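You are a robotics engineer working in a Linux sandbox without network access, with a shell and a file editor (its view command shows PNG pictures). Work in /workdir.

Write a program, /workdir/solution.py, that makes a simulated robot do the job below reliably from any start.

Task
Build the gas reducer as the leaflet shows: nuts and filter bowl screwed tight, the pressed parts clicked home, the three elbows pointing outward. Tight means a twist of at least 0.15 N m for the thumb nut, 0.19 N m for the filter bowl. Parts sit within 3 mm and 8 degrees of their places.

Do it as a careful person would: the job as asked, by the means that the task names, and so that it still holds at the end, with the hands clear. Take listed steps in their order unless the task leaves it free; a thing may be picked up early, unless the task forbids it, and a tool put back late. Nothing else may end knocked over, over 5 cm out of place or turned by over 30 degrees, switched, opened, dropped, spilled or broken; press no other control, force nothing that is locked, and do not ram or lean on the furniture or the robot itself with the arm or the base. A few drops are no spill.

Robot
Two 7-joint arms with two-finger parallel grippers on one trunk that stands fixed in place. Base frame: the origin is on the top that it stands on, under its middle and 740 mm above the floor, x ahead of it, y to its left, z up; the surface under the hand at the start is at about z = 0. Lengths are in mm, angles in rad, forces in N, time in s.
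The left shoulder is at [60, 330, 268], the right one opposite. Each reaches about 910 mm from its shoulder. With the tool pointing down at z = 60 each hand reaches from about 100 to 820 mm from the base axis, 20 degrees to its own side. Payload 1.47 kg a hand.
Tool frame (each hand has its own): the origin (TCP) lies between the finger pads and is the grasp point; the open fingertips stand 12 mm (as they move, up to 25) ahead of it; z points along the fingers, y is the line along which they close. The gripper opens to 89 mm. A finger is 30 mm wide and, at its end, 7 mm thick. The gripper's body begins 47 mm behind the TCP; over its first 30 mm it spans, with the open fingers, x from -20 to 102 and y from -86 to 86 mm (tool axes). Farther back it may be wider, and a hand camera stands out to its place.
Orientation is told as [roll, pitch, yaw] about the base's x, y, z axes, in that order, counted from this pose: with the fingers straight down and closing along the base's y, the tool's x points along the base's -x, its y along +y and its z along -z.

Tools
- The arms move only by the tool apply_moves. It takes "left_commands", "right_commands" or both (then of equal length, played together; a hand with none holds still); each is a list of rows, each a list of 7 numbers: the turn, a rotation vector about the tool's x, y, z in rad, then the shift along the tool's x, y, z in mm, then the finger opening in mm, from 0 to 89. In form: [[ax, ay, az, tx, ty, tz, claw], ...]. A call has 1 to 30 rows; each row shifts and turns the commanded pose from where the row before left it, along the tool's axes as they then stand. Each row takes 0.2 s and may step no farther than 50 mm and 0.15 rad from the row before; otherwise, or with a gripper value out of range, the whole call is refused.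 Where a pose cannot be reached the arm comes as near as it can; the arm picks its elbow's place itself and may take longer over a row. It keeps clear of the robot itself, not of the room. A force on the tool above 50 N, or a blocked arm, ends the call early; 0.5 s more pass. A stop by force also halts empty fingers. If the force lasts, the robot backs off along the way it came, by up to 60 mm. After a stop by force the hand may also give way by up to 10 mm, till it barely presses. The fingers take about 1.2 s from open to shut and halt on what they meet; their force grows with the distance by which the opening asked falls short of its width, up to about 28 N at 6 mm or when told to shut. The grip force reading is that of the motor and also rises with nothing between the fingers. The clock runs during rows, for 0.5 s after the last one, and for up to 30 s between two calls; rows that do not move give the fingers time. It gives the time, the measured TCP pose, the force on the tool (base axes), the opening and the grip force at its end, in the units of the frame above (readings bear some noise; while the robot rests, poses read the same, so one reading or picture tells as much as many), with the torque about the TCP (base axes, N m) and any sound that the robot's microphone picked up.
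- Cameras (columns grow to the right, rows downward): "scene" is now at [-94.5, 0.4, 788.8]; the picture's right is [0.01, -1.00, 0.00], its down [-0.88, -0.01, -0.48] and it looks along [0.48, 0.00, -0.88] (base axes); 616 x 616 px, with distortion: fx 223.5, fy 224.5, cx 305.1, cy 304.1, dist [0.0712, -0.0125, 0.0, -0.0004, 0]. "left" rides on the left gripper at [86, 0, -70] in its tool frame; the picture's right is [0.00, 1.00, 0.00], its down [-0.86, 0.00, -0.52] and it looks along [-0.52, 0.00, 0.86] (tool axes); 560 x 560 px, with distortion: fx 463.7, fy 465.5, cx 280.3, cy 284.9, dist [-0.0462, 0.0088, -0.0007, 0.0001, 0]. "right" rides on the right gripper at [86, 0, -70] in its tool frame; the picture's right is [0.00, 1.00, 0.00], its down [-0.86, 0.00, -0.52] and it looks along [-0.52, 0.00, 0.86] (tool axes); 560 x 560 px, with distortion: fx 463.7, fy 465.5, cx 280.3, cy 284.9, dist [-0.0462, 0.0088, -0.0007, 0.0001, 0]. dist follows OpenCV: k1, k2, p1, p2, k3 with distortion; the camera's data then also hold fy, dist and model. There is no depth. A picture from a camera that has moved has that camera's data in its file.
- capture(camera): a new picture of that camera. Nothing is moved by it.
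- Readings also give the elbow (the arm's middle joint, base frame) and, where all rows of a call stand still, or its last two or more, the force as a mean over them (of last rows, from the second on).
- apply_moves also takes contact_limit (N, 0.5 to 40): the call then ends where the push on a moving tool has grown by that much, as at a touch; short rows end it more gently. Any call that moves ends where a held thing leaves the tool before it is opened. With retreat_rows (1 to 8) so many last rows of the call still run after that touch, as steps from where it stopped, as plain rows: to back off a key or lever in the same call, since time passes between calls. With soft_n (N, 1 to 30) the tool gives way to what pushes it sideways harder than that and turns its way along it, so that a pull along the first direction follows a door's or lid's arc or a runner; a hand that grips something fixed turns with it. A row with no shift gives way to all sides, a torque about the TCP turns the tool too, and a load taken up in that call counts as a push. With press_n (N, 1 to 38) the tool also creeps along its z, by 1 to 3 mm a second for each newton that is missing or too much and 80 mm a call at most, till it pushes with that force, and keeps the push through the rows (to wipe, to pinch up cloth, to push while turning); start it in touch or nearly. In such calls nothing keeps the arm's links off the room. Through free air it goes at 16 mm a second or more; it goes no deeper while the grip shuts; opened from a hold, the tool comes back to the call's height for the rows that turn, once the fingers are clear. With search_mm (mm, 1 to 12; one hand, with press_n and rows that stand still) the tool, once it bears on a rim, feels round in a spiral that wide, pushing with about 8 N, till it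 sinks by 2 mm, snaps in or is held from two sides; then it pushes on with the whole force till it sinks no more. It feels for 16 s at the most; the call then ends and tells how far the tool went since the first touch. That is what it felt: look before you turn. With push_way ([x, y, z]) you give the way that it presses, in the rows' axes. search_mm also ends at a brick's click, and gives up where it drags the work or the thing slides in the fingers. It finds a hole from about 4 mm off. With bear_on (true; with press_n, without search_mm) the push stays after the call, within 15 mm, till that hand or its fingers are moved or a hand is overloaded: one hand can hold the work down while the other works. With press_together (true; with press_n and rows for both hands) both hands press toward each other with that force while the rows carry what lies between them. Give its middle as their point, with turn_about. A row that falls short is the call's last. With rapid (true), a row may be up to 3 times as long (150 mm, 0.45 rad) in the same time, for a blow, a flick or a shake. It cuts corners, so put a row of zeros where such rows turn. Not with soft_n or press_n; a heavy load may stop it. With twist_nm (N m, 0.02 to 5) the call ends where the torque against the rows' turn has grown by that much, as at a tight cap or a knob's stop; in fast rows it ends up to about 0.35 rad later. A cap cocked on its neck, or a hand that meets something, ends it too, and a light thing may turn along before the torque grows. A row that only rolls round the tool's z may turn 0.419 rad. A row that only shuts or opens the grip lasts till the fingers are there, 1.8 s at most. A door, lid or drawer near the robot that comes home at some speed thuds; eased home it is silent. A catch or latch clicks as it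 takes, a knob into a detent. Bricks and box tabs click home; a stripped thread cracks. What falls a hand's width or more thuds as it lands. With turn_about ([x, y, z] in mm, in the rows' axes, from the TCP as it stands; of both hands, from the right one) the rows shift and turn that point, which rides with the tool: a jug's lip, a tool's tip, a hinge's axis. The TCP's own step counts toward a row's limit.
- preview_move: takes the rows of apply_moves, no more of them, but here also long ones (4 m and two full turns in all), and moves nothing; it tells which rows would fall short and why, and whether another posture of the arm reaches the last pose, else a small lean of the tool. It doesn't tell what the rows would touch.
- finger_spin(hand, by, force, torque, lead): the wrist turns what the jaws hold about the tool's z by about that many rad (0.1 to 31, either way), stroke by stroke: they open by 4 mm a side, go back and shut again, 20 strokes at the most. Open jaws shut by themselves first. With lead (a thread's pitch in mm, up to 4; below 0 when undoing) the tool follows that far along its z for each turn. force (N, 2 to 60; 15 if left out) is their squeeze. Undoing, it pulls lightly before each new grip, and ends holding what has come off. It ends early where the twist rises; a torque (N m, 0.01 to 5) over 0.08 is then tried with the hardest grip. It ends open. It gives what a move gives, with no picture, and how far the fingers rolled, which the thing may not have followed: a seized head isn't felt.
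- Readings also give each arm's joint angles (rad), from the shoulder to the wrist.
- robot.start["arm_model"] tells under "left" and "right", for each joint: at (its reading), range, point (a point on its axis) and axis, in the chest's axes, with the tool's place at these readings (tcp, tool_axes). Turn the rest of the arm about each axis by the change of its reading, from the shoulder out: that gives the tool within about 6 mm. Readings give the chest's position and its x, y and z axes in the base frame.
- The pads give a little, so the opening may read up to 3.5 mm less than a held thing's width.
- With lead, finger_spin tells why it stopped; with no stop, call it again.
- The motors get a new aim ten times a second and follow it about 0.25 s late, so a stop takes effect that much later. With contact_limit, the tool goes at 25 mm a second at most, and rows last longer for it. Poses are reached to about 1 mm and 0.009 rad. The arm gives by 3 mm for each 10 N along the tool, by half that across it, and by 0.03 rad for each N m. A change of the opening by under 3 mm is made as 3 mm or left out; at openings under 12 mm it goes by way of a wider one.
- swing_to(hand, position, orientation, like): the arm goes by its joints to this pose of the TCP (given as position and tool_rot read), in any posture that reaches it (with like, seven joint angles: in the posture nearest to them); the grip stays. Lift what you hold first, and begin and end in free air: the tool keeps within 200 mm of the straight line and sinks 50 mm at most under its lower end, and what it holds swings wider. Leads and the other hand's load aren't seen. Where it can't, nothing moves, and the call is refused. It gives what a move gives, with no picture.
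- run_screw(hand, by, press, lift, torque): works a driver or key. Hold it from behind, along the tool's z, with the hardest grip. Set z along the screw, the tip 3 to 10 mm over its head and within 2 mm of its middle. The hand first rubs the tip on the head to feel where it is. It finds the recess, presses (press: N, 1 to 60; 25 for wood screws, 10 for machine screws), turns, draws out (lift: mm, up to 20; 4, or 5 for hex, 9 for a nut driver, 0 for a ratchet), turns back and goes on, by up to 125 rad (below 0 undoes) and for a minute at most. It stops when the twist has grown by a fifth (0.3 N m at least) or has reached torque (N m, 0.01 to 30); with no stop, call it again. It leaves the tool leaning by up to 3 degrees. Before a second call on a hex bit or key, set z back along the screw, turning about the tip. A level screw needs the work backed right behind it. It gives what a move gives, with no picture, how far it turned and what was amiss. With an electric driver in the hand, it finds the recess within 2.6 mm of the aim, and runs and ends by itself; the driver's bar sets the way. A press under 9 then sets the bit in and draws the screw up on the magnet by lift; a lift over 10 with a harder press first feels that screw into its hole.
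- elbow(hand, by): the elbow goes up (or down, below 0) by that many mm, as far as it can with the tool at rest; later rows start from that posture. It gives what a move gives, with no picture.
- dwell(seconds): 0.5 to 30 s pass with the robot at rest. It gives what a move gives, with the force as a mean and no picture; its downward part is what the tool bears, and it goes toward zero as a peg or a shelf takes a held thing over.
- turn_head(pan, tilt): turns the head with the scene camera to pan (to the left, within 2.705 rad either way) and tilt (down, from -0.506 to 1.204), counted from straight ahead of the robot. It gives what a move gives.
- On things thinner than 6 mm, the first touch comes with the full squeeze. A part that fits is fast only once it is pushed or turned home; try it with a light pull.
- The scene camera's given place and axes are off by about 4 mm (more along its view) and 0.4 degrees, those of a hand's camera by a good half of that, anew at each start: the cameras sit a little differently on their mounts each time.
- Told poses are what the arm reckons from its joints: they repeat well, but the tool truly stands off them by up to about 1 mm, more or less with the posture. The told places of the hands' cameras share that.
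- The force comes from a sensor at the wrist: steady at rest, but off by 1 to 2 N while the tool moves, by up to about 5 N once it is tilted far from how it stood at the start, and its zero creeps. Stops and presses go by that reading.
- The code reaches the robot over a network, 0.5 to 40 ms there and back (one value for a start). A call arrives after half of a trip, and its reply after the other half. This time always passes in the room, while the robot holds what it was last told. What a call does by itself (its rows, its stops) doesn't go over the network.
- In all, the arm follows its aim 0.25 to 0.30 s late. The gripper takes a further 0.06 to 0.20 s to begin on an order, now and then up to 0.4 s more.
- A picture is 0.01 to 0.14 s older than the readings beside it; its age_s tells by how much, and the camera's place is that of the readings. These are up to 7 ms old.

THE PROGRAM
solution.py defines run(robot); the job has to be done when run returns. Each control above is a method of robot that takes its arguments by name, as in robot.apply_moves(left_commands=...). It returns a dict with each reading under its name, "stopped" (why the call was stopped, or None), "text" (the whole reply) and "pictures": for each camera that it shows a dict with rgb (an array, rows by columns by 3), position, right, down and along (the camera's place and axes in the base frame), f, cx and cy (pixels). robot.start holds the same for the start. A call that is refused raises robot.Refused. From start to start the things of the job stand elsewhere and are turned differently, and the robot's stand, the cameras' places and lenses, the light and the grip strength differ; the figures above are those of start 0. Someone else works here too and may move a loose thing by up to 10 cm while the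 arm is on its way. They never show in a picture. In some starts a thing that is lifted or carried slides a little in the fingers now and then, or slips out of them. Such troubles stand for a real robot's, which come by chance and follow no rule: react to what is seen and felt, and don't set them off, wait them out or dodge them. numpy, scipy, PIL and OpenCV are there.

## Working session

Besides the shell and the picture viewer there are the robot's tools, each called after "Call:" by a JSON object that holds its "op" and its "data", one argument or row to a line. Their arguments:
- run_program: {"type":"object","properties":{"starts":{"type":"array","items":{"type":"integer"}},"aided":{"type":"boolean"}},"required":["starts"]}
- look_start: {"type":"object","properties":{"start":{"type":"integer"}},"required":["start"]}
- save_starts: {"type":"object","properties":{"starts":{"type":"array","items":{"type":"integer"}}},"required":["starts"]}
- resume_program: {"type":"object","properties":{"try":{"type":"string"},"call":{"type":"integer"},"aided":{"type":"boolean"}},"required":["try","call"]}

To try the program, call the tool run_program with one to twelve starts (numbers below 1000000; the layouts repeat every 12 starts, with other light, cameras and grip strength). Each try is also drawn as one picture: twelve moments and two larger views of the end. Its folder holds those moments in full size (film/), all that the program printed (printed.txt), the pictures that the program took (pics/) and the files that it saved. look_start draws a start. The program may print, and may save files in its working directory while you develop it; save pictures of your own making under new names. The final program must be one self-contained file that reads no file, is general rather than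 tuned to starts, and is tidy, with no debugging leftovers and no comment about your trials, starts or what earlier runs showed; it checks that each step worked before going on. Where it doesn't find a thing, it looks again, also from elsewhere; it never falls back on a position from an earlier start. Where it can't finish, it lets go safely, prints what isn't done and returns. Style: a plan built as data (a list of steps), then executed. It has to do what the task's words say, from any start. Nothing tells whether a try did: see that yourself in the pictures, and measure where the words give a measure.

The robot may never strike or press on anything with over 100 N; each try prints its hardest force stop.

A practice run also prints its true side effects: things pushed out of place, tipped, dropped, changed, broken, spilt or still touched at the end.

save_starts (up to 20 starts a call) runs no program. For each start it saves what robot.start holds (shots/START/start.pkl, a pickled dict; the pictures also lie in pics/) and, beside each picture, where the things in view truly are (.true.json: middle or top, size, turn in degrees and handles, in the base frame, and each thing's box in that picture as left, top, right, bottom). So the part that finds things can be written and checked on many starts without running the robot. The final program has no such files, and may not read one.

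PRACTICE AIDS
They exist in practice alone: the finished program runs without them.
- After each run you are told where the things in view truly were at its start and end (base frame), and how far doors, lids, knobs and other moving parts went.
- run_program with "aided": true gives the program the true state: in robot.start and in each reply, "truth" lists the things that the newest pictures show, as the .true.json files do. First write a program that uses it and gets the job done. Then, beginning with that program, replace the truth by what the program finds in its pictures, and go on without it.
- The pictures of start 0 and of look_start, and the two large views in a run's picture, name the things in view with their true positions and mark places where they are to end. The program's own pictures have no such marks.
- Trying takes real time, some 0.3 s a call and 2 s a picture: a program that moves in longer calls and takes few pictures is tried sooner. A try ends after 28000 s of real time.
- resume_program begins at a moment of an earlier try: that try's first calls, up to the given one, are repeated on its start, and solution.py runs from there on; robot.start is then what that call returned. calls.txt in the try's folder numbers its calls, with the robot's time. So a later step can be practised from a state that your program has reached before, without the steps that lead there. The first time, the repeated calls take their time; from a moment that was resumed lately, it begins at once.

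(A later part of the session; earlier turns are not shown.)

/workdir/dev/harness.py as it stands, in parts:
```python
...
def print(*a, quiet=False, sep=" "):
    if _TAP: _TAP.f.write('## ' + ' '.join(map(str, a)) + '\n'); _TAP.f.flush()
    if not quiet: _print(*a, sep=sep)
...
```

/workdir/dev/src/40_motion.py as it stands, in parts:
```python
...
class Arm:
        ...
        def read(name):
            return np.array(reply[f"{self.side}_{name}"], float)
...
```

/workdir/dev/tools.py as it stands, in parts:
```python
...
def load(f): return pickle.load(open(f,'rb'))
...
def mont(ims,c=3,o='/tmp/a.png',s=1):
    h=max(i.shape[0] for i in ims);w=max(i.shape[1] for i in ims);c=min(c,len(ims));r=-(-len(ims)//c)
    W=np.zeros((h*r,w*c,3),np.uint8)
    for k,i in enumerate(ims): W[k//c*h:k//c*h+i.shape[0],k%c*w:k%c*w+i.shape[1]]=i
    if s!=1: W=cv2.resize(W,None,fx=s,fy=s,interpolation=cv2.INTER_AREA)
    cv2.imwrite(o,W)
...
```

Call:
{"op": "run_program", "data": {
  "starts": [3,5,7,8,9,10,11,1],
  "aided": true
}}

```text
start 3: the program ran to its end; ended at 329 s after 177 calls; force stops 0; side effects: none; picture: runs/021_start3/film.png
truly, at the start (base frame, mm): valve pin middle [387.0, 286.0, 7.0], turned -27.0 degrees; valve lever middle [175.0, 300.0, 4.0], turned 175.0 degrees; diaphragm middle [220.0, 470.0, 11.0], turned 126.0 degrees; main spring middle [466.0, 154.0, 15.0], turned 151.0 degrees; spring seat middle [337.0, 313.0, 7.0], turned -76.0 degrees; reducer cover middle [358.0, 522.0, 27.0], turned -62.0 degrees; filter element middle [368.0, 387.0, 13.0], turned 39.0 degrees; ring magnet middle [435.0, 313.0, 5.0], turned -144.0 degrees; thumb nut middle [363.0, -229.0, 7.0], turned -166.0 degrees; thumb nut middle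 [368.0, -79.0, 7.0], turned 166.0 degrees; thumb nut middle [347.0, -312.0, 7.0], turned 166.0 degrees; thumb nut middle [372.0, -130.0, 7.0], turned -100.0 degrees; adjuster cap middle [477.0, 51.0, 7.0], turned 84.0 degrees; filter bowl middle [472.0, 421.0, 19.0], turned 179.0 degrees; water elbow middle [147.0, -139.0, 9.0], turned -121.0 degrees; water elbow middle [439.0, -77.0, 9.0], turned -119.0 degrees
truly, at the end (base frame, mm): valve pin middle [387.0, 286.0, 7.0], turned -27.0 degrees; valve lever middle [175.0, 300.0, 4.0], turned 175.0 degrees; main spring middle [466.0, 154.0, 15.0], turned 151.0 degrees; spring seat middle [337.0, 313.0, 7.0], turned -76.0 degrees; reducer cover middle [358.0, 522.0, 27.0], turned -62.0 degrees; filter element middle [368.0, 387.0, 13.0], turned 39.0 degrees; ring magnet middle [435.0, 313.0, 5.0], turned -144.0 degrees; thumb nut middle [363.0, -229.0, 7.0], turned -166.0 degrees; thumb nut middle [368.0, -79.0, 7.0], turned 166.0 degrees; thumb nut middle [347.0, -312.0, 7.0], turned 166.0 degrees; thumb nut middle [372.0, -130.0, 7.0], turned -100.0 degrees; adjuster cap middle [477.0, 51.0, 7.0], turned 84.0 degrees; filter bowl middle [472.0, 421.0, 19.0], turned 179.0 degrees; water elbow middle [147.0, -139.0, 9.0], turned -121.0 degrees; water elbow middle [439.0, -77.0, 9.0], turned -119.0 degrees; gas elbow middle [160.0, 91.0, 8.0], turned 50.0 degrees
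inlet bung: the inlet bung stands askew
The gas reducer is built.
real 387s, in calls 326s, pictures 33

start 5: the program ran to its end; ended at 263 s after 138 calls; force stops 0; side effects: none; picture: runs/021_start5/film.png
truly, at the start (base frame, mm): valve pin middle [381.0, 525.0, 7.0], turned -158.0 degrees; valve lever middle [145.0, 152.0, 4.0], turned 97.0 degrees; diaphragm middle [225.0, 335.0, 11.0], turned -92.0 degrees; main spring middle [227.0, 487.0, 15.0], turned -41.0 degrees; reducer cover middle [356.0, 420.0, 27.0], turned 167.0 degrees; filter element middle [413.0, 290.0, 13.0], turned -147.0 degrees; ring magnet middle [294.0, 280.0, 5.0], turned -150.0 degrees; thumb nut middle [513.0, -201.0, 7.0], turned 16.0 degrees; thumb nut middle [185.0, 72.0, 7.0], turned -101.0 degrees; thumb nut middle [435.0, -71.0, 7.0], turned -61.0 degrees; thumb nut middle [357.0, -295.0, 7.0], turned 59.0 degrees; adjuster cap middle [145.0, -164.0, 7.0], turned -155.0 degrees; filter bowl middle [475.0, 425.0, 19.0], turned -13.0 degrees; water elbow middle [136.0, -42.0, 9.0], turned -56.0 degrees; water elbow middle [439.0, -185.0, 9.0], turned 108.0 degrees; gas elbow middle [367.0, -199.0, 8.0], turned 159.0 degrees
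truly, at the end (base frame, mm): valve lever middle [145.0, 152.0, 4.0], turned 97.0 degrees; diaphragm middle [225.0, 335.0, 11.0], turned -92.0 degrees; reducer cover middle [356.0, 420.0, 27.0], turned 167.0 degrees; filter element middle [413.0, 290.0, 13.0], turned -147.0 degrees; ring magnet middle [294.0, 280.0, 5.0], turned -150.0 degrees; thumb nut middle [513.0, -201.0, 7.0], turned 16.0 degrees; thumb nut middle [185.0, 72.0, 7.0], turned -101.0 degrees; thumb nut middle [435.0, -71.0, 7.0], turned -61.0 degrees; thumb nut middle [357.0, -295.0, 7.0], turned 59.0 degrees; adjuster cap middle [145.0, -164.0, 7.0], turned -155.0 degrees; filter bowl middle [475.0, 425.0, 19.0], turned -13.0 degrees; water elbow middle [139.0, -40.0, 9.0], turned -57.0 degrees; water elbow middle [439.0, -185.0, 9.0], turned 108.0 degrees; gas elbow middle [367.0, -199.0, 8.0], turned 159.0 degrees; temperature sensor middle [129.0, -93.0, 8.0], turned -131.0 degrees; inlet bung middle [417.0, 119.0, 44.0], turned -85.0 degrees
temperature sensor: the fingers did not close on the temperature sensor as they should
temperature sensor: the fingers did not close on the temperature sensor as they should
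Not done: temperature sensor
real 327s, in calls 251s, pictures 26

start 7: the program ran to its end; ended at 302 s after 165 calls; force stops 1, the hardest at 50 N; side effects: none; picture: runs/021_start7/film.png
truly, at the start (base frame, mm): valve pin middle [376.0, 339.0, 7.0], turned 37.0 degrees; valve lever middle [355.0, 282.0, 4.0], turned 11.0 degrees; diaphragm middle [293.0, 415.0, 11.0], turned 30.0 degrees; main spring middle [424.0, 549.0, 15.0], turned 50.0 degrees; spring seat middle [427.0, 310.0, 7.0], turned 3.0 degrees; reducer cover middle [545.0, 422.0, 27.0], turned -178.0 degrees; filter element middle [200.0, 89.0, 13.0], turned 81.0 degrees; ring magnet middle [152.0, 301.0, 5.0], turned -90.0 degrees; thumb nut middle [401.0, -268.0, 7.0], turned -23.0 degrees; thumb nut middle [481.0, 32.0, 7.0], turned 161.0 degrees; thumb nut middle [387.0, -109.0, 7.0], turned -127.0 degrees; thumb nut middle [372.0, -372.0, 7.0], turned -156.0 degrees; adjuster cap middle [260.0, -280.0, 7.0], turned -161.0 degrees; filter bowl middle [218.0, 234.0, 19.0], turned 52.0 degrees; water elbow middle [426.0, -165.0, 9.0], turned 50.0 degrees; water elbow middle [521.0, -208.0, 9.0], turned 51.0 degrees
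truly, at the end (base frame, mm): valve pin middle [376.0, 339.0, 7.0], turned 37.0 degrees; valve lever middle [355.0, 282.0, 4.0], turned 11.0 degrees; diaphragm middle [293.0, 415.0, 11.0], turned 30.0 degrees; main spring middle [424.0, 549.0, 15.0], turned 50.0 degrees; spring seat middle [427.0, 310.0, 7.0], turned 3.0 degrees; reducer cover middle [545.0, 422.0, 27.0], turned -178.0 degrees; filter element middle [200.0, 89.0, 13.0], turned 81.0 degrees; ring magnet middle [152.0, 301.0, 5.0], turned -90.0 degrees; thumb nut middle [401.0, -268.0, 7.0], turned -23.0 degrees; thumb nut middle [481.0, 32.0, 7.0], turned 161.0 degrees; thumb nut middle [387.0, -109.0, 7.0], turned -127.0 degrees; thumb nut middle [372.0, -372.0, 7.0], turned -156.0 degrees; adjuster cap middle [260.0, -280.0, 7.0], turned -161.0 degrees; filter bowl middle [218.0, 234.0, 19.0], turned 52.0 degrees; water elbow middle [426.0, -165.0, 9.0], turned 50.0 degrees; water elbow middle [521.0, -208.0, 9.0], turned 51.0 degrees
The gas reducer is built.
real 360s, in calls 294s, pictures 30

start 8: the program ran to its end; ended at 274 s after 140 calls; force stops 0; side effects: none; picture: runs/021_start8/film.png
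truly, at the start (base frame, mm): valve pin middle [480.0, 212.0, 7.0], turned 0.0 degrees; spring seat middle [358.0, 420.0, 7.0], turned 88.0 degrees; reducer cover middle [418.0, 520.0, 27.0], turned -80.0 degrees; filter element middle [463.0, 291.0, 13.0], turned -76.0 degrees; ring magnet middle [399.0, 367.0, 5.0], turned -12.0 degrees; thumb nut middle [63.0, 164.0, 7.0], turned -51.0 degrees; thumb nut middle [361.0, -123.0, 7.0], turned -69.0 degrees; thumb nut middle [375.0, -78.0, 7.0], turned -91.0 degrees; thumb nut middle [360.0, 11.0, 7.0], turned 91.0 degrees; adjuster cap middle [408.0, -155.0, 7.0], turned 20.0 degrees; filter bowl middle [556.0, 485.0, 19.0], turned -88.0 degrees; water elbow middle [141.0, -77.0, 9.0], turned 87.0 degrees; water elbow middle [182.0, 198.0, 9.0], turned 174.0 degrees; gas elbow middle [482.0, -228.0, 8.0], turned -92.0 degrees; temperature sensor middle [125.0, 154.0, 8.0], turned 11.0 degrees; inlet bung middle [216.0, 124.0, 9.0], turned 121.0 degrees
truly, at the end (base frame, mm): valve pin middle [480.0, 212.0, 7.0], turned 0.0 degrees; spring seat middle [358.0, 420.0, 7.0], turned 88.0 degrees; reducer cover middle [418.0, 520.0, 27.0], turned -80.0 degrees; filter element middle [463.0, 291.0, 13.0], turned -76.0 degrees; ring magnet middle [399.0, 367.0, 5.0], turned -12.0 degrees; thumb nut middle [63.0, 164.0, 7.0], turned -51.0 degrees; thumb nut middle [361.0, -123.0, 7.0], turned -69.0 degrees; thumb nut middle [375.0, -78.0, 7.0], turned -91.0 degrees; thumb nut middle [360.0, 11.0, 7.0], turned 91.0 degrees; adjuster cap middle [408.0, -155.0, 7.0], turned 20.0 degrees; filter bowl middle [556.0, 485.0, 19.0], turned -88.0 degrees; water elbow middle [141.0, -77.0, 9.0], turned 87.0 degrees; water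 elbow middle [182.0, 198.0, 9.0], turned 174.0 degrees; gas elbow middle [482.0, -228.0, 8.0], turned -92.0 degrees; temperature sensor middle [417.0, 183.0, 50.0], turned -154.0 degrees; inlet bung middle [417.0, 219.0, 44.0], turned -67.0 degrees
The gas reducer is built.
real 300s, in calls 262s, pictures 24

start 9: the program ran to its end; ended at 273 s after 141 calls; force stops 0; side effects: none; picture: runs/021_start9/film.png
truly, at the start (base frame, mm): valve pin middle [344.0, 345.0, 7.0], turned 179.0 degrees; valve lever middle [387.0, 261.0, 4.0], turned -89.0 degrees; main spring middle [147.0, 108.0, 15.0], turned 16.0 degrees; spring seat middle [191.0, 257.0, 7.0], turned 176.0 degrees; reducer cover middle [450.0, 483.0, 27.0], turned 87.0 degrees; filter element middle [269.0, 301.0, 13.0], turned -74.0 degrees; ring magnet middle [211.0, 157.0, 5.0], turned 125.0 degrees; thumb nut middle [475.0, 98.0, 7.0], turned 177.0 degrees; thumb nut middle [511.0, -314.0, 7.0], turned -95.0 degrees; thumb nut middle [360.0, -109.0, 7.0], turned -96.0 degrees; thumb nut middle [28.0, -134.0, 7.0], turned 58.0 degrees; adjuster cap middle [149.0, 6.0, 7.0], turned 122.0 degrees; filter bowl middle [471.0, -2.0, 19.0], turned 146.0 degrees; water elbow middle [453.0, -87.0, 9.0], turned 10.0 degrees; water elbow middle [327.0, -24.0, 12.0], turned 80.0 degrees; gas elbow middle [193.0, -317.0, 8.0], turned 25.0 degrees
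truly, at the end (base frame, mm): valve pin middle [344.0, 345.0, 7.0], turned 179.0 degrees; valve lever middle [387.0, 261.0, 4.0], turned -89.0 degrees; main spring middle [147.0, 108.0, 15.0], turned 16.0 degrees; spring seat middle [191.0, 257.0, 7.0], turned 176.0 degrees; reducer cover middle [450.0, 483.0, 27.0], turned 87.0 degrees; filter element middle [269.0, 301.0, 13.0], turned -74.0 degrees; ring magnet middle [211.0, 157.0, 5.0], turned 125.0 degrees; thumb nut middle [475.0, 98.0, 7.0], turned 177.0 degrees; thumb nut middle [511.0, -314.0, 7.0], turned -95.0 degrees; thumb nut middle [360.0, -109.0, 7.0], turned -96.0 degrees; thumb nut middle [28.0, -134.0, 7.0], turned 58.0 degrees; adjuster cap middle [149.0, 6.0, 7.0], turned 122.0 degrees; filter bowl middle [471.0, -2.0, 19.0], turned 146.0 degrees; water elbow middle [453.0, -87.0, 9.0], turned 10.0 degrees; water elbow middle [327.0, -24.0, 12.0], turned 80.0 degrees; gas elbow middle [193.0, -317.0, 8.0], turned 25.0 degrees
The gas reducer is built.
real 317s, in calls 263s, pictures 24

start 10: the program ran to its end; ended at 285 s after 146 calls; force stops 0; side effects: none; picture: runs/021_start10/film.png
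truly, at the start (base frame, mm): valve pin middle [294.0, 261.0, 7.0], turned -162.0 degrees; valve lever middle [236.0, 369.0, 4.0], turned -12.0 degrees; diaphragm middle [137.0, -4.0, 11.0], turned 91.0 degrees; main spring middle [467.0, -47.0, 15.0], turned 76.0 degrees; spring seat middle [397.0, 267.0, 7.0], turned 27.0 degrees; reducer cover middle [149.0, 137.0, 27.0], turned -139.0 degrees; filter element middle [369.0, 130.0, 13.0], turned 31.0 degrees; ring magnet middle [349.0, 244.0, 5.0], turned -78.0 degrees; thumb nut middle [197.0, -120.0, 7.0], turned 34.0 degrees; thumb nut middle [442.0, -248.0, 7.0], turned 167.0 degrees; thumb nut middle [420.0, -313.0, 7.0], turned -122.0 degrees; thumb nut middle [146.0, -194.0, 7.0], turned -107.0 degrees; adjuster cap middle [234.0, -465.0, 7.0], turned 46.0 degrees; filter bowl middle [533.0, 179.0, 19.0], turned 126.0 degrees; water elbow middle [206.0, -400.0, 9.0], turned -173.0 degrees; water elbow middle [356.0, -537.0, 9.0], turned -90.0 degrees
truly, at the end (base frame, mm): valve pin middle [294.0, 261.0, 7.0], turned -162.0 degrees; valve lever middle [236.0, 369.0, 4.0], turned -12.0 degrees; diaphragm middle [137.0, -4.0, 11.0], turned 91.0 degrees; main spring middle [467.0, -47.0, 15.0], turned 76.0 degrees; spring seat middle [397.0, 267.0, 7.0], turned 27.0 degrees; reducer cover middle [149.0, 137.0, 27.0], turned -139.0 degrees; filter element middle [369.0, 130.0, 13.0], turned 31.0 degrees; ring magnet middle [349.0, 244.0, 5.0], turned -78.0 degrees; thumb nut middle [197.0, -120.0, 7.0], turned 34.0 degrees; thumb nut middle [442.0, -248.0, 7.0], turned 167.0 degrees; thumb nut middle [420.0, -313.0, 7.0], turned -122.0 degrees; thumb nut middle [146.0, -194.0, 7.0], turned -107.0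 degrees; adjuster cap middle [234.0, -465.0, 7.0], turned 46.0 degrees; filter bowl middle [533.0, 179.0, 19.0], turned 126.0 degrees; water elbow middle [206.0, -400.0, 9.0], turned -173.0 degrees; water elbow middle [356.0, -537.0, 9.0], turned -90.0 degrees
inlet bung: the inlet bung does not show in its place
inlet bung: no inlet bung is to be seen
Not done: inlet bung, temperature sensor
real 341s, in calls 257s, pictures 36

start 11: the program ran to its end; ended at 295 s after 151 calls; force stops 0; side effects: none; picture: runs/021_start11/film.png
truly, at the start (base frame, mm): valve pin middle [499.0, 345.0, 7.0], turned 5.0 degrees; valve lever middle [263.0, 364.0, 4.0], turned -142.0 degrees; diaphragm middle [133.0, 195.0, 11.0], turned -33.0 degrees; main spring middle [395.0, 504.0, 15.0], turned -141.0 degrees; spring seat middle [489.0, 172.0, 7.0], turned -6.0 degrees; reducer cover middle [374.0, 364.0, 27.0], turned -93.0 degrees; filter element middle [239.0, 25.0, 13.0], turned 7.0 degrees; thumb nut middle [417.0, -344.0, 7.0], turned 42.0 degrees; thumb nut middle [453.0, 117.0, 7.0], turned 104.0 degrees; thumb nut middle [106.0, -123.0, 7.0], turned 74.0 degrees; thumb nut middle [169.0, -84.0, 7.0], turned -8.0 degrees; adjuster cap middle [155.0, 55.0, 7.0], turned -20.0 degrees; filter bowl middle [333.0, 271.0, 19.0], turned 14.0 degrees; water elbow middle [200.0, -364.0, 9.0], turned -130.0 degrees; water elbow middle [401.0, -154.0, 9.0], turned 120.0 degrees; gas elbow middle [81.0, -53.0, 8.0], turned 64.0 degrees
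truly, at the end (base frame, mm): valve pin middle [499.0, 345.0, 7.0], turned 5.0 degrees; diaphragm middle [133.0, 195.0, 11.0], turned -33.0 degrees; main spring middle [395.0, 504.0, 15.0], turned -141.0 degrees; spring seat middle [489.0, 172.0, 7.0], turned -6.0 degrees; reducer cover middle [374.0, 364.0, 27.0], turned -93.0 degrees; filter element middle [239.0, 25.0, 13.0], turned 7.0 degrees; thumb nut middle [417.0, -344.0, 7.0], turned 42.0 degrees; thumb nut middle [453.0, 117.0, 7.0], turned 104.0 degrees; thumb nut middle [106.0, -123.0, 7.0], turned 74.0 degrees; thumb nut middle [169.0, -84.0, 7.0], turned -8.0 degrees; adjuster cap middle [155.0, 55.0, 7.0], turned -20.0 degrees; filter bowl middle [333.0, 271.0, 19.0], turned 14.0 degrees; water elbow middle [200.0, -364.0, 9.0], turned -130.0 degrees; water elbow middle [401.0, -154.0, 9.0], turned 120.0 degrees; gas elbow middle [81.0, -53.0, 8.0], turned 64.0 degrees; temperature sensor middle [417.0, 83.0, 50.0], turned -153.0 degrees
inlet bung: the fingers met something over the inlet bung
The gas reducer is built.
real 329s, in calls 295s, pictures 25

start 1: the program ran to its end; ended at 251 s after 131 calls; force stops 0; side effects: none; picture: runs/021_start1/film.png
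truly, at the start (base frame, mm): valve pin middle [366.0, 371.0, 7.0], turned -64.0 degrees; valve lever middle [242.0, 648.0, 4.0], turned 41.0 degrees; diaphragm middle [392.0, 482.0, 11.0], turned 158.0 degrees; main spring middle [348.0, 571.0, 15.0], turned 10.0 degrees; spring seat middle [472.0, 268.0, 7.0], turned -164.0 degrees; reducer cover middle [257.0, 421.0, 27.0], turned -173.0 degrees; filter element middle [467.0, 200.0, 13.0], turned -158.0 degrees; ring magnet middle [469.0, 312.0, 5.0], turned -173.0 degrees; thumb nut middle [463.0, 42.0, 7.0], turned -22.0 degrees; thumb nut middle [478.0, -144.0, 7.0], turned -14.0 degrees; thumb nut middle [368.0, -21.0, 7.0], turned -154.0 degrees; adjuster cap middle [347.0, -214.0, 7.0], turned -1.0 degrees; filter bowl middle [446.0, 382.0, 19.0], turned 83.0 degrees; water elbow middle [153.0, 38.0, 9.0], turned 75.0 degrees; water elbow middle [359.0, -173.0, 9.0], turned -71.0 degrees; gas elbow middle [174.0, -197.0, 8.0], turned -6.0 degrees
truly, at the end (base frame, mm): valve pin middle [366.0, 371.0, 7.0], turned -64.0 degrees; diaphragm middle [392.0, 482.0, 11.0], turned 158.0 degrees; spring seat middle [472.0, 268.0, 7.0], turned -164.0 degrees; reducer cover middle [257.0, 421.0, 27.0], turned -173.0 degrees; filter element middle [467.0, 200.0, 13.0], turned -158.0 degrees; ring magnet middle [469.0, 312.0, 5.0], turned -173.0 degrees; thumb nut middle [463.0, 42.0, 7.0], turned -22.0 degrees; thumb nut middle [478.0, -144.0, 7.0], turned -14.0 degrees; thumb nut middle [368.0, -21.0, 7.0], turned -154.0 degrees; adjuster cap middle [347.0, -214.0, 7.0], turned -1.0 degrees; filter bowl middle [446.0, 382.0, 19.0], turned 83.0 degrees; water elbow middle [153.0, 38.0, 9.0], turned 75.0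 degrees; water elbow middle [359.0, -173.0, 9.0], turned -71.0 degrees; gas elbow middle [174.0, -197.0, 8.0], turned -6.0 degrees; temperature sensor middle [417.0, 183.0, 50.0], turned -121.0 degrees; inlet bung middle [417.0, 219.0, 44.0], turned -67.0 degrees
The gas reducer is built.
real 284s, in calls 238s, pictures 24
```

```bash
cd /workdir && for s in 1 3 5 7 8 9 10 11; do echo "--- $s"; grep '##' runs/021_start$s/log.txt | awk '/===== inlet/{f=1} /===== temp/{f=0} f' | grep -E 'touch|search|pushed|measure|top|pressed|move |relaxed' | cut -c4-140 | sed 's/  */ /g'; done
```

```text
--- 1
move right yaw -0.49 tilt 0.95 open 31.5 to [417. 219. 37.] yaw -4.41 tries 1 price 12.8 effort 2.1 sprawl 0.2 0.09
touch True [-0.07 -0.16 5.83]
search [ 0.54 -1.69 1.25] 
pushed 9 [ 0.48 -1.77 1.17] [-3. 0.6 8.9] 0
pushed 12 [ 0.47 -1.64 1.15] [-3.5 -0.5 12.8] 0
pushed 15 [ 0.53 -1.66 1.05] [-3.5 0.1 16.1] 0
pushed 18 [ 0.62 -1.53 -0.07] [-5. -0.4 19.5] 0
relaxed [ 0.61 -2.01 -0.13] [1.1 3.4 1.1]
measure 1 [ 0.42 -0.61 3.43] [ 0.72 -3.13] yaw 105.9 0.59 359
top 4.08
pressed 12 3.18 [-1. 2.6 13.3] 0
pressed 18 0.08 [-3.2 4.9 20. ] 1
measure 1 [0.22 0.11 1.5 ] [ 0.46 -0.09] yaw 105.9 0.82 420
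--- 3
no move 0
move right yaw -3.88 tilt 0.0 open 31.5 to [ 488. -254. 9.] yaw -3.93 tries 1 price 14.6 effort 0.5 sprawl 0.02 0.13
move left yaw -3.92 tilt 0.95 open 31.5 to [416. 119. 36.] yaw -2.35 tries 1 price 10.7 effort 0.1 sprawl 0.06 0.46
touch True [0.27 0.14 5.84]
search [3.29 3.35 3.33] 
pushed 9 [3.57 3.39 3.28] [-8.4 2.1 11.6] 0
pushed 12 [4.08 3.49 3.12] [-8.7 3. 16.7] 0
pushed 15 [4.31 3.46 2.92] [-7.6 2.9 16.4] 0
pushed 18 [4.64 3.53 2.62] [-7. 2.1 20.7] 0
pushed 21 [ 4.9 4.28 -0.68] [-5.9 2.8 22.1] 0
relaxed [5.01 4.92 0.02] [ 0.1 -0.4 0.3]
measure 1 [-0.06 0.07 0.99] [-0.18 -0.02] yaw -134.5 0.43 333
measure 2 [0.63 0.66 6.71] [9.42 8.51] yaw -134.8 0.59 721
measure 3 [0.78 0.55 6.87] [9.3 9.4] yaw -134.8 0.59 1049
move left yaw -3.67 tilt 0.0 open 31.5 to [417. 119. 34.] yaw -3.66 tries 1 price 2.1 effort 0.0 sprawl 0.07 0.06
touch True [ 1.1 -0.33 7.68]
search [-1.25 2.32 5.16] : it sank and bears again, or is held from two sides; the comm
pushed 9 [-1.23 2.22 4.29] [-1.2 -0.8 9. ] 0
pushed 12 [-1.25 2.26 3.79] [-1.5 0.5 12.5] 0
pushed 15 [-1.25 1.95 3.39] [-2.2 -0.1 14.9] 0
pushed 18 [-1.15 1.85 2.99] [-4.4 1. 18.5] 0
pushed 21 [-0.41 1.36 0.13] [-1.7 -1.3 18.5] 0
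relaxed [-0.65 1.45 0.16] [ 4.7 -1.5 -3.9]
measure 1 [ 0.68 -0.6 5.4 ] [-3.49 4.79] yaw -136.8 0.72 375
top 1.86
pressed 12 0.36 [ 0.3 -1.8 13.2] 1
measure 1 [ 0.14 -0. 1.81] [0.05 0.14] yaw -136.8 0.75 417
--- 5
no move 0
move right yaw -3.48 tilt 0.0 open 31.5 to [ 488. -359. 9.] yaw -3.93 tries 1 price 15.3 effort 0.2 sprawl 0.08 0.1
move right yaw -3.92 tilt 0.95 open 31.5 to [417. 118. 36.] yaw -4.45 tries 1 price 10.9 effort 0.7 sprawl 0.0 0.05
touch True [-0.13 0.79 6.65]
search [-1.2 4.92 3.15] 
pushed 9 [-1.21 4.91 3.19] [-5.1 5. 9.7] 0
pushed 12 [-1.22 4.81 3.16] [-6.2 5. 12.2] 0
pushed 15 [-1.14 4.83 2.82] [-6.4 3.8 16.9] 0
pushed 18 [-1.03 4.66 2.35] [-7.3 3.4 19.1] 0
pushed 21 [-1.07 4.61 2.23] [-6.6 4.4 21.3] 0
relaxed [-1.12 4.18 2.19] [-0.3 3. 1.4]
measure 1 [0.09 0.02 5.45] [ 0.02 -0.02] yaw 106.0 0.51 384
top 7.04
pressed 12 6.54 [-0.6 -2.6 13.1] 0
pressed 18 6.54 [-1.8 -3.9 20.6] 0
pressed 24 6.14 [-0.2 -4.2 25.1] 0
pressed 29 4.64 [-1.4 -7.2 33.1] 0
pressed 34 -0.16 [ -2.6 -11.8 39.1] 1
measure 1 [0.07 0. 0.2 ] [ 0.51 -0.17] yaw 106.0 0.73 409
--- 7
no move 0
move right yaw -2.68 tilt -0.3 open 31.5 to [ 488. -254. 9.] yaw -3.93 tries 1 price 17.2 effort 0.1 sprawl 0.17 0.15
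move left yaw -3.93 tilt 0.95 open 31.5 to [417. 118. 36.] yaw -2.36 tries 1 price 10.7 effort 0.1 sprawl 0.76 0.47
touch True [0.8 0.54 6.57]
search [-0.66 -1.43 4.63] 
pushed 9 [-0.63 -1.44 4.17] [ 1.2 -3.2 8.5] 0
pushed 12 [-0.7 -1.27 3.67] [ 1.2 -2.4 11.9] 0
pushed 15 [-1.05 -1.01 2.41] [ 0.9 -1.8 14.9] 0
pushed 18 [-1.09 -0.92 1.97] [-0.2 -2.7 20.1] 0
pushed 21 [-1.51 -1.09 1.07] [ 0.1 -2.7 20.2] 0
relaxed [-1.54 -1.11 1.19] [ 0.7 -0.3 0.3]
measure 1 [-0.08 0.12 5.11] [-0.15 0.11] yaw -137.5 0.58 378
top 5.4
pressed 12 4.7 [-0.5 1.9 12.7] 0
pressed 18 4.5 [-1.7 2.6 20.4] 0
pressed 24 3.9 [-1.9 1.8 25.8] 0
pressed 29 3.4 [-2.3 1.6 31.4] 0
pressed 34 0.0 [-0.5 -0.1 0. ] 1
measure 1 [0.25 0.06 0.29] [0.7 0.31] yaw -137.5 0.75 410
--- 8
move right yaw -1.04 tilt 0.95 open 31.5 to [416. 219. 36.] yaw -4.44 tries 1 price 12.1 effort 1.0 sprawl 0.13 0.12
touch True [0.31 0.16 5.63]
search [ 1.42 -4.05 2.17] 
pushed 9 [ 1.34 -3.98 2.21] [ 0.5 -1.6 8.8] 0
pushed 12 [ 1.42 -3.96 2.18] [ 0.1 -2.7 12.7] 0
pushed 15 [ 1.3 -3.99 2.12] [ 0.1 -1.9 16.2] 0
pushed 18 [ 1.3 -3.93 2.06] [-1. -3.6 19.4] 0
pushed 21 [ 1.35 -3.85 2.1 ] [-1.1 -2.9 23. ] 0
relaxed [ 1.34 -4.08 2.07] [2.2 1.4 1.8]
measure 1 [0.56 1.56 0.78] [-2.95 -4.35] yaw 105.5 0.54 344
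top 7.35
pressed 12 6.85 [-1.4 3. 13.4] 0
pressed 18 6.15 [-2. 3.2 18.7] 0
pressed 24 4.55 [-1.9 7.3 25.1] 0
pressed 29 -0.15 [-3.8 10.7 32.6] 1
measure 1 [0.13 0.19 0.79] [0.5 0.58] yaw 105.5 0.79 444
--- 9
no move 0
no move 0
no move 0
move left yaw 1.31 tilt 0.95 open 25.5 to [417. 119. 36.] yaw -2.35 tries 1 price 11.7 effort 0.1 sprawl 0.51 0.08
touch True [ 0.55 -0.04 6.09]
search [3.87 2.57 3.38] 
pushed 9 [3.86 2.59 3.32] [ 2.4 -3.6 9. ] 0
pushed 12 [3.85 2.61 2.86] [ 1.4 -3. 11.7] 0
pushed 15 [3.82 2.63 2.76] [ 0.5 -2.7 14.3] 0
pushed 18 [3.7 2.82 2.42] [ 0.2 -3.2 20.2] 0
pushed 21 [3.88 2.85 2.02] [-0.8 -2.9 22.8] 0
relaxed [3.88 2.93 2.17] [ 2.6 -0.2 2.6]
measure 1 [ 0. -0.02 -0.59] [0.03 0.12] yaw -138.7 0.51 279
top 6.64
pressed 12 6.34 [-1.2 0. 12.9] 0
pressed 18 6.04 [-1.8 -1.1 18.1] 0
pressed 24 0.04 [-7.4 -4.6 21.2] 1
measure 1 [0.44 0.06 1. ] [1.78 1.85] yaw -138.7 0.81 432
--- 10
move right yaw -0.72 tilt 0.95 open 31.5 to [417. -31. 36.] yaw -2.03 tries 1 price 11.8 effort 1.8 sprawl 0.61 0.51
touch True [0.36 0.17 6.38]
search [-2.01 -4.84 3.66] 
pushed 9 [-2.05 -4.92 3.61] [-2.8 7.2 8.7] 0
pushed 12 [-2.15 -5.37 3.41] [-1.8 6.6 10.6] 0
pushed 15 [-2.18 -5.53 3.25] [-3. 5.6 15. ] 0
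pushed 18 [-2.28 -5.73 2.75] [-2.8 6.6 16.8] 0
pushed 21 [-2.36 -5.67 2.61] [-2.5 5.2 21.1] 0
relaxed [-2.97 -6.24 3.51] [0.6 2.9 0.1]
measure 1 [ 0.01 -0.02 5.09] [ 0.05 -0.03] yaw -115.4 0.37 392
measure 2 [-0.02 -0. 5.15] [ 0.1 -0.04] yaw -115.4 0.33 699
measure 3 [ 0. -0. 5.09] [-0.02 -0.01] yaw -115.4 0.28 1010
--- 11
move right yaw -0.2 tilt 0.95 open 31.5 to [417. 119. 37.] yaw -3.6 tries 1 price 11.8 effort 1.4 sprawl 0.25 0.06
move right yaw -0.28 tilt 0.95 open 31.5 to [417. 119. 37.] yaw -4.46 tries 1 price 11.7 effort 1.3 sprawl 0.19 0.03
touch True [-0.49 0.22 6.65]
search [ 1.56 -5.61 2.57] 
pushed 9 [ 1.59 -5.55 2.57] [-3.9 -4.4 10.9] 0
pushed 12 [ 1.51 -5.64 2.49] [-5.1 -5.9 14.7] 0
pushed 15 [ 1.57 -5.52 2.55] [-4.4 -4.5 17.1] 0
pushed 18 [ 1.56 -5.49 2.46] [-5.9 -5.9 20.8] 0
pushed 21 [ 1.53 -5.41 2.5 ] [-5.3 -4.4 23.2] 0
relaxed [ 1.43 -5.69 2.7 ] [1.9 1.1 0.5]
measure 1 [0.3 0.82 0.75] [ 0.99 -1.42] yaw 105.6 0.49 343
top 8.09
pressed 12 6.99 [-1.6 0.9 12.6] 0
pressed 18 5.19 [-2.1 2.7 18.5] 0
pressed 24 4.19 [-1.9 5.5 23.8] 0
pressed 29 -0.31 [-1.9 7.2 28.3] 1
measure 1 [ 0.05 -0.12 -0.38] [ 0.5 -0.63] yaw 105.6 0.69 420
```

View /workdir/runs/013_start2/film.png

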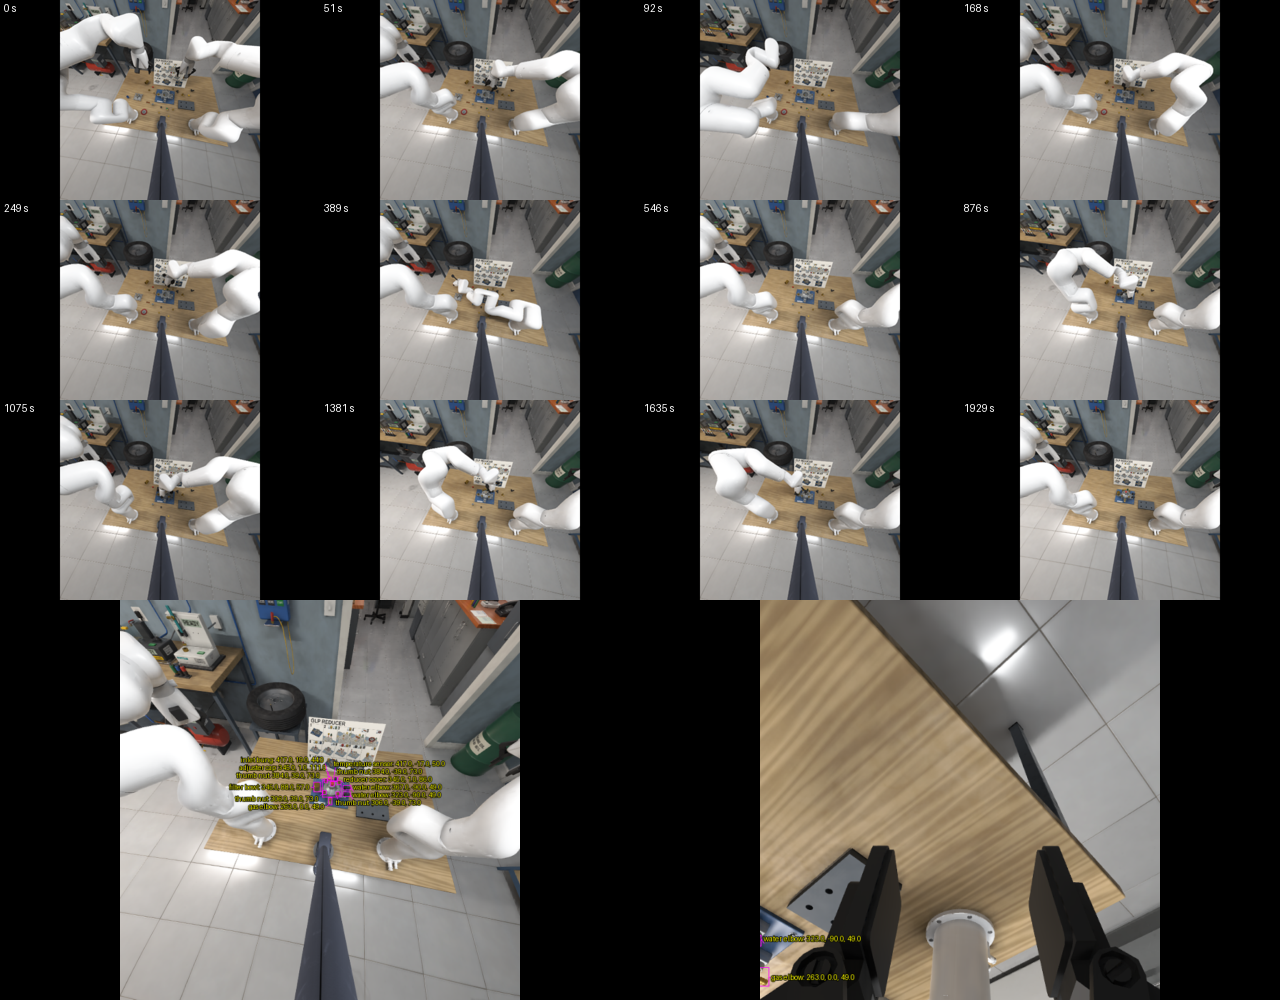

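```bash
cd /workdir && ls runs/002_start0/pics runs/003_start0/pics | grep png | tr '\n' ' '; ls /tmp/*.png; for s in 1 3 5 7 8 9 11; do echo "--- $s"; grep '##' runs/021_start$s/log.txt | awk '/===== temp/{f=1} f' | grep -E 'touch|search|pushed|measure|top|pressed|relaxed|width' | cut -c4-110 | sed 's/  */ /g' | tr '\n' ';'; echo; done
```

```text
000_left.png 000_right.png 000_scene.png 003_left.png 006_left.png 008_left.png 010_left.png 012_left.png 014_left.png 017_left.png 019_left.png 021_left.png 027_right.png 029_right.png 031_right.png 033_right.png 036_right.png 038_right.png 042_right.png 044_right.png 046_right.png 049_right.png 051_right.png 053_right.png 000_left.png 000_right.png 000_scene.png 028_right.png 032_right.png 034_right.png 038_right.png 040_right.png 042_right.png 044_right.png 049_right.png 057_left.png 060_left.png /tmp/a.png
/tmp/b.png
/tmp/c.png
--- 1
width 0.4;touch True [ 1.16 -0.56 -0.08];relaxed [ 1.16 -0.56 -0.08] [-0.3 0.5 0.9];measure 1 [0.04 0.01 0.97] [-0.08 0.09] yaw 149.4 0.8 507;top 1.92;pressed 12 0.42 [-1.6 1.6 12. ] 1;measure 1 [0.13 0.04 0.54] [ 0.46 -0.01] yaw 149.4 0.72 550;
--- 3
width 0.4;touch True [ 0.13 0.06 -0.57];relaxed [ 0.13 0.06 -0.57] [-0.1 0.1 0.8];measure 1 [-0.02 -0.04 0.76] [0.13 0.19] yaw 103.3 0.82 510;top 1.24;pressed 12 0.94 [-1.4 1.1 13. ] 0;pressed 18 0.14 [-1.5 1.2 18.2] 1;measure 1 [ 0.05 -0.07 0.57] [ 0.08 -0.37] yaw 103.3 0.74 557;
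--- 5
width 3.3;width 3.3;
--- 7
width 1.1;width 0.5;touch True [-0.12 -0.93 -0.28];relaxed [-0.12 -0.93 -0.28] [-0.5 1.1 0.6];measure 1 [-0.01 0.06 1.17] [-0.03 -0.07] yaw 105.0 0.78 515;top 1.12;pressed 12 0.92 [-2.3 1.1 14.8] 0;pressed 18 0.82 [-2.7 2.4 18.9] 0;pressed 24 -0.08 [-5.9 3.2 27. ] 1;measure 1 [-0.01 -0.03 0.71] [ 0.14 -0.55] yaw 105.0 0.76 555;
--- 8
width 0.5;touch True [ 0.16 -0.04 -0.24];relaxed [ 0.16 -0.04 -0.24] [ 0.4 -0.9 0.3];measure 1 [-0.02 0.11 1.37] [ 0.22 -0.16] yaw 116.7 0.83 522;top 1.93;pressed 12 1.73 [-0.8 0.7 13.3] 0;pressed 18 1.63 [-1.6 0.7 18.9] 0;pressed 24 0.73 [-3.2 1.1 26.7] 1;measure 1 [0.02 0.06 0.35] [0.31 0.33] yaw 116.7 0.78 576;
--- 9
width 0.3;touch True [ 0.17 -0.23 -0.4 ];relaxed [ 0.17 -0.23 -0.4 ] [-0.4 0. 1.1];measure 1 [0.14 0.19 1.46] [ 0.22 -0.23] yaw 114.5 0.78 534;top 1.54;pressed 12 1.34 [-2. 1.5 13.2] 0;pressed 18 1.14 [-3.1 2.3 20.1] 0;pressed 24 0.04 [-5.3 2.5 26.3] 1;measure 1 [-0.04 0.09 0.15] [ 0.16 -0.47] yaw 114.5 0.74 554;
--- 11
width 0.4;touch True [-0.13 0.54 4.86];search [-0.81 0.63 -0.81] ;relaxed [-0.93 0.68 0.62] [ 0.6 0.8 -0.1];measure 1 [-0.03 0.13 1.93] [ 0.25 -0.33] yaw 113.3 0.68 514;top 1.6;pressed 12 1.4 [-1.3 0.3 12.5] 0;pressed 18 1.3 [-2.4 1.1 19.5] 0;pressed 24 0.3 [-3.4 1.5 25. ] 1;measure 1 [-0.03 0.05 0.15] [ 0.11 -0.38] yaw 113.3 0.72 555;
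```

```bash
cd /workdir && cat > /tmp/t.py <<'E'
exec(open('/workdir/dev/tools.py').read())
fs=sorted(glob.glob('runs/00[234]_start0/pics/*.json'))
best=[]
for f in fs:
    d=json.load(open(f)); a=np.array(d['along']); p=np.array(d['position'])
    if a[0]>0.6: print(f,p.round(),a.round(2))
E
python3 /tmp/t.py
```

```text
runs/002_start0/pics/003_left.json [500. 100. 277.] [ 0.86  0.   -0.51]
runs/002_start0/pics/006_left.json [499.  20. 277.] [ 0.86 -0.   -0.5 ]
runs/002_start0/pics/008_left.json [500. -59. 277.] [ 0.86  0.   -0.5 ]
runs/002_start0/pics/010_left.json [457. 100. 204.] [ 0.86 -0.   -0.5 ]
runs/002_start0/pics/012_left.json [457.  19. 204.] [ 0.86  0.   -0.5 ]
runs/002_start0/pics/014_left.json [457. -60. 202.] [ 0.87  0.   -0.5 ]
runs/002_start0/pics/017_left.json [418. 100. 134.] [ 0.87 -0.   -0.5 ]
runs/002_start0/pics/019_left.json [417.  20. 134.] [ 0.86 -0.   -0.51]
runs/002_start0/pics/021_left.json [417. -58. 134.] [ 0.86  0.   -0.5 ]
runs/002_start0/pics/027_right.json [ 505. -146.  279.] [ 0.86 -0.   -0.5 ]
runs/002_start0/pics/029_right.json [ 506. -224.  279.] [ 0.86  0.   -0.51]
runs/002_start0/pics/031_right.json [ 463. -144.  206.] [ 0.86  0.   -0.5 ]
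runs/002_start0/pics/033_right.json [ 464. -225.  206.] [ 0.86  0.   -0.5 ]
runs/002_start0/pics/036_right.json [ 423. -144.  136.] [ 0.86  0.   -0.51]
runs/002_start0/pics/038_right.json [ 423. -225.  137.] [ 0.86  0.   -0.5 ]
runs/002_start0/pics/051_right.json [172.   2. 137.] [ 0.86 -0.01 -0.51]
runs/004_start0/pics/019_left.json [ 225. -118.  140.] [ 0.6   0.62 -0.5 ]
runs/004_start0/pics/057_right.json [227. 117. 142.] [ 0.6  -0.62 -0.5 ]
```

```bash
cd /workdir && cat > /tmp/t.py <<'E'
exec(open('/workdir/dev/tools.py').read())
ims=[cv2.imread(f'runs/002_start0/pics/{n}.png') for n in ('003_left','006_left')]
d=json.load(open('runs/002_start0/pics/003_left.json'))
if d['down'][2]>0: ims=[np.ascontiguousarray(i[::-1,::-1]) for i in ims]
mont([cv2.resize(i,None,fx=1.3,fy=1.3,interpolation=cv2.INTER_CUBIC) for i in ims],2)
E
python3 /tmp/t.py
```

```text
(no output)
```

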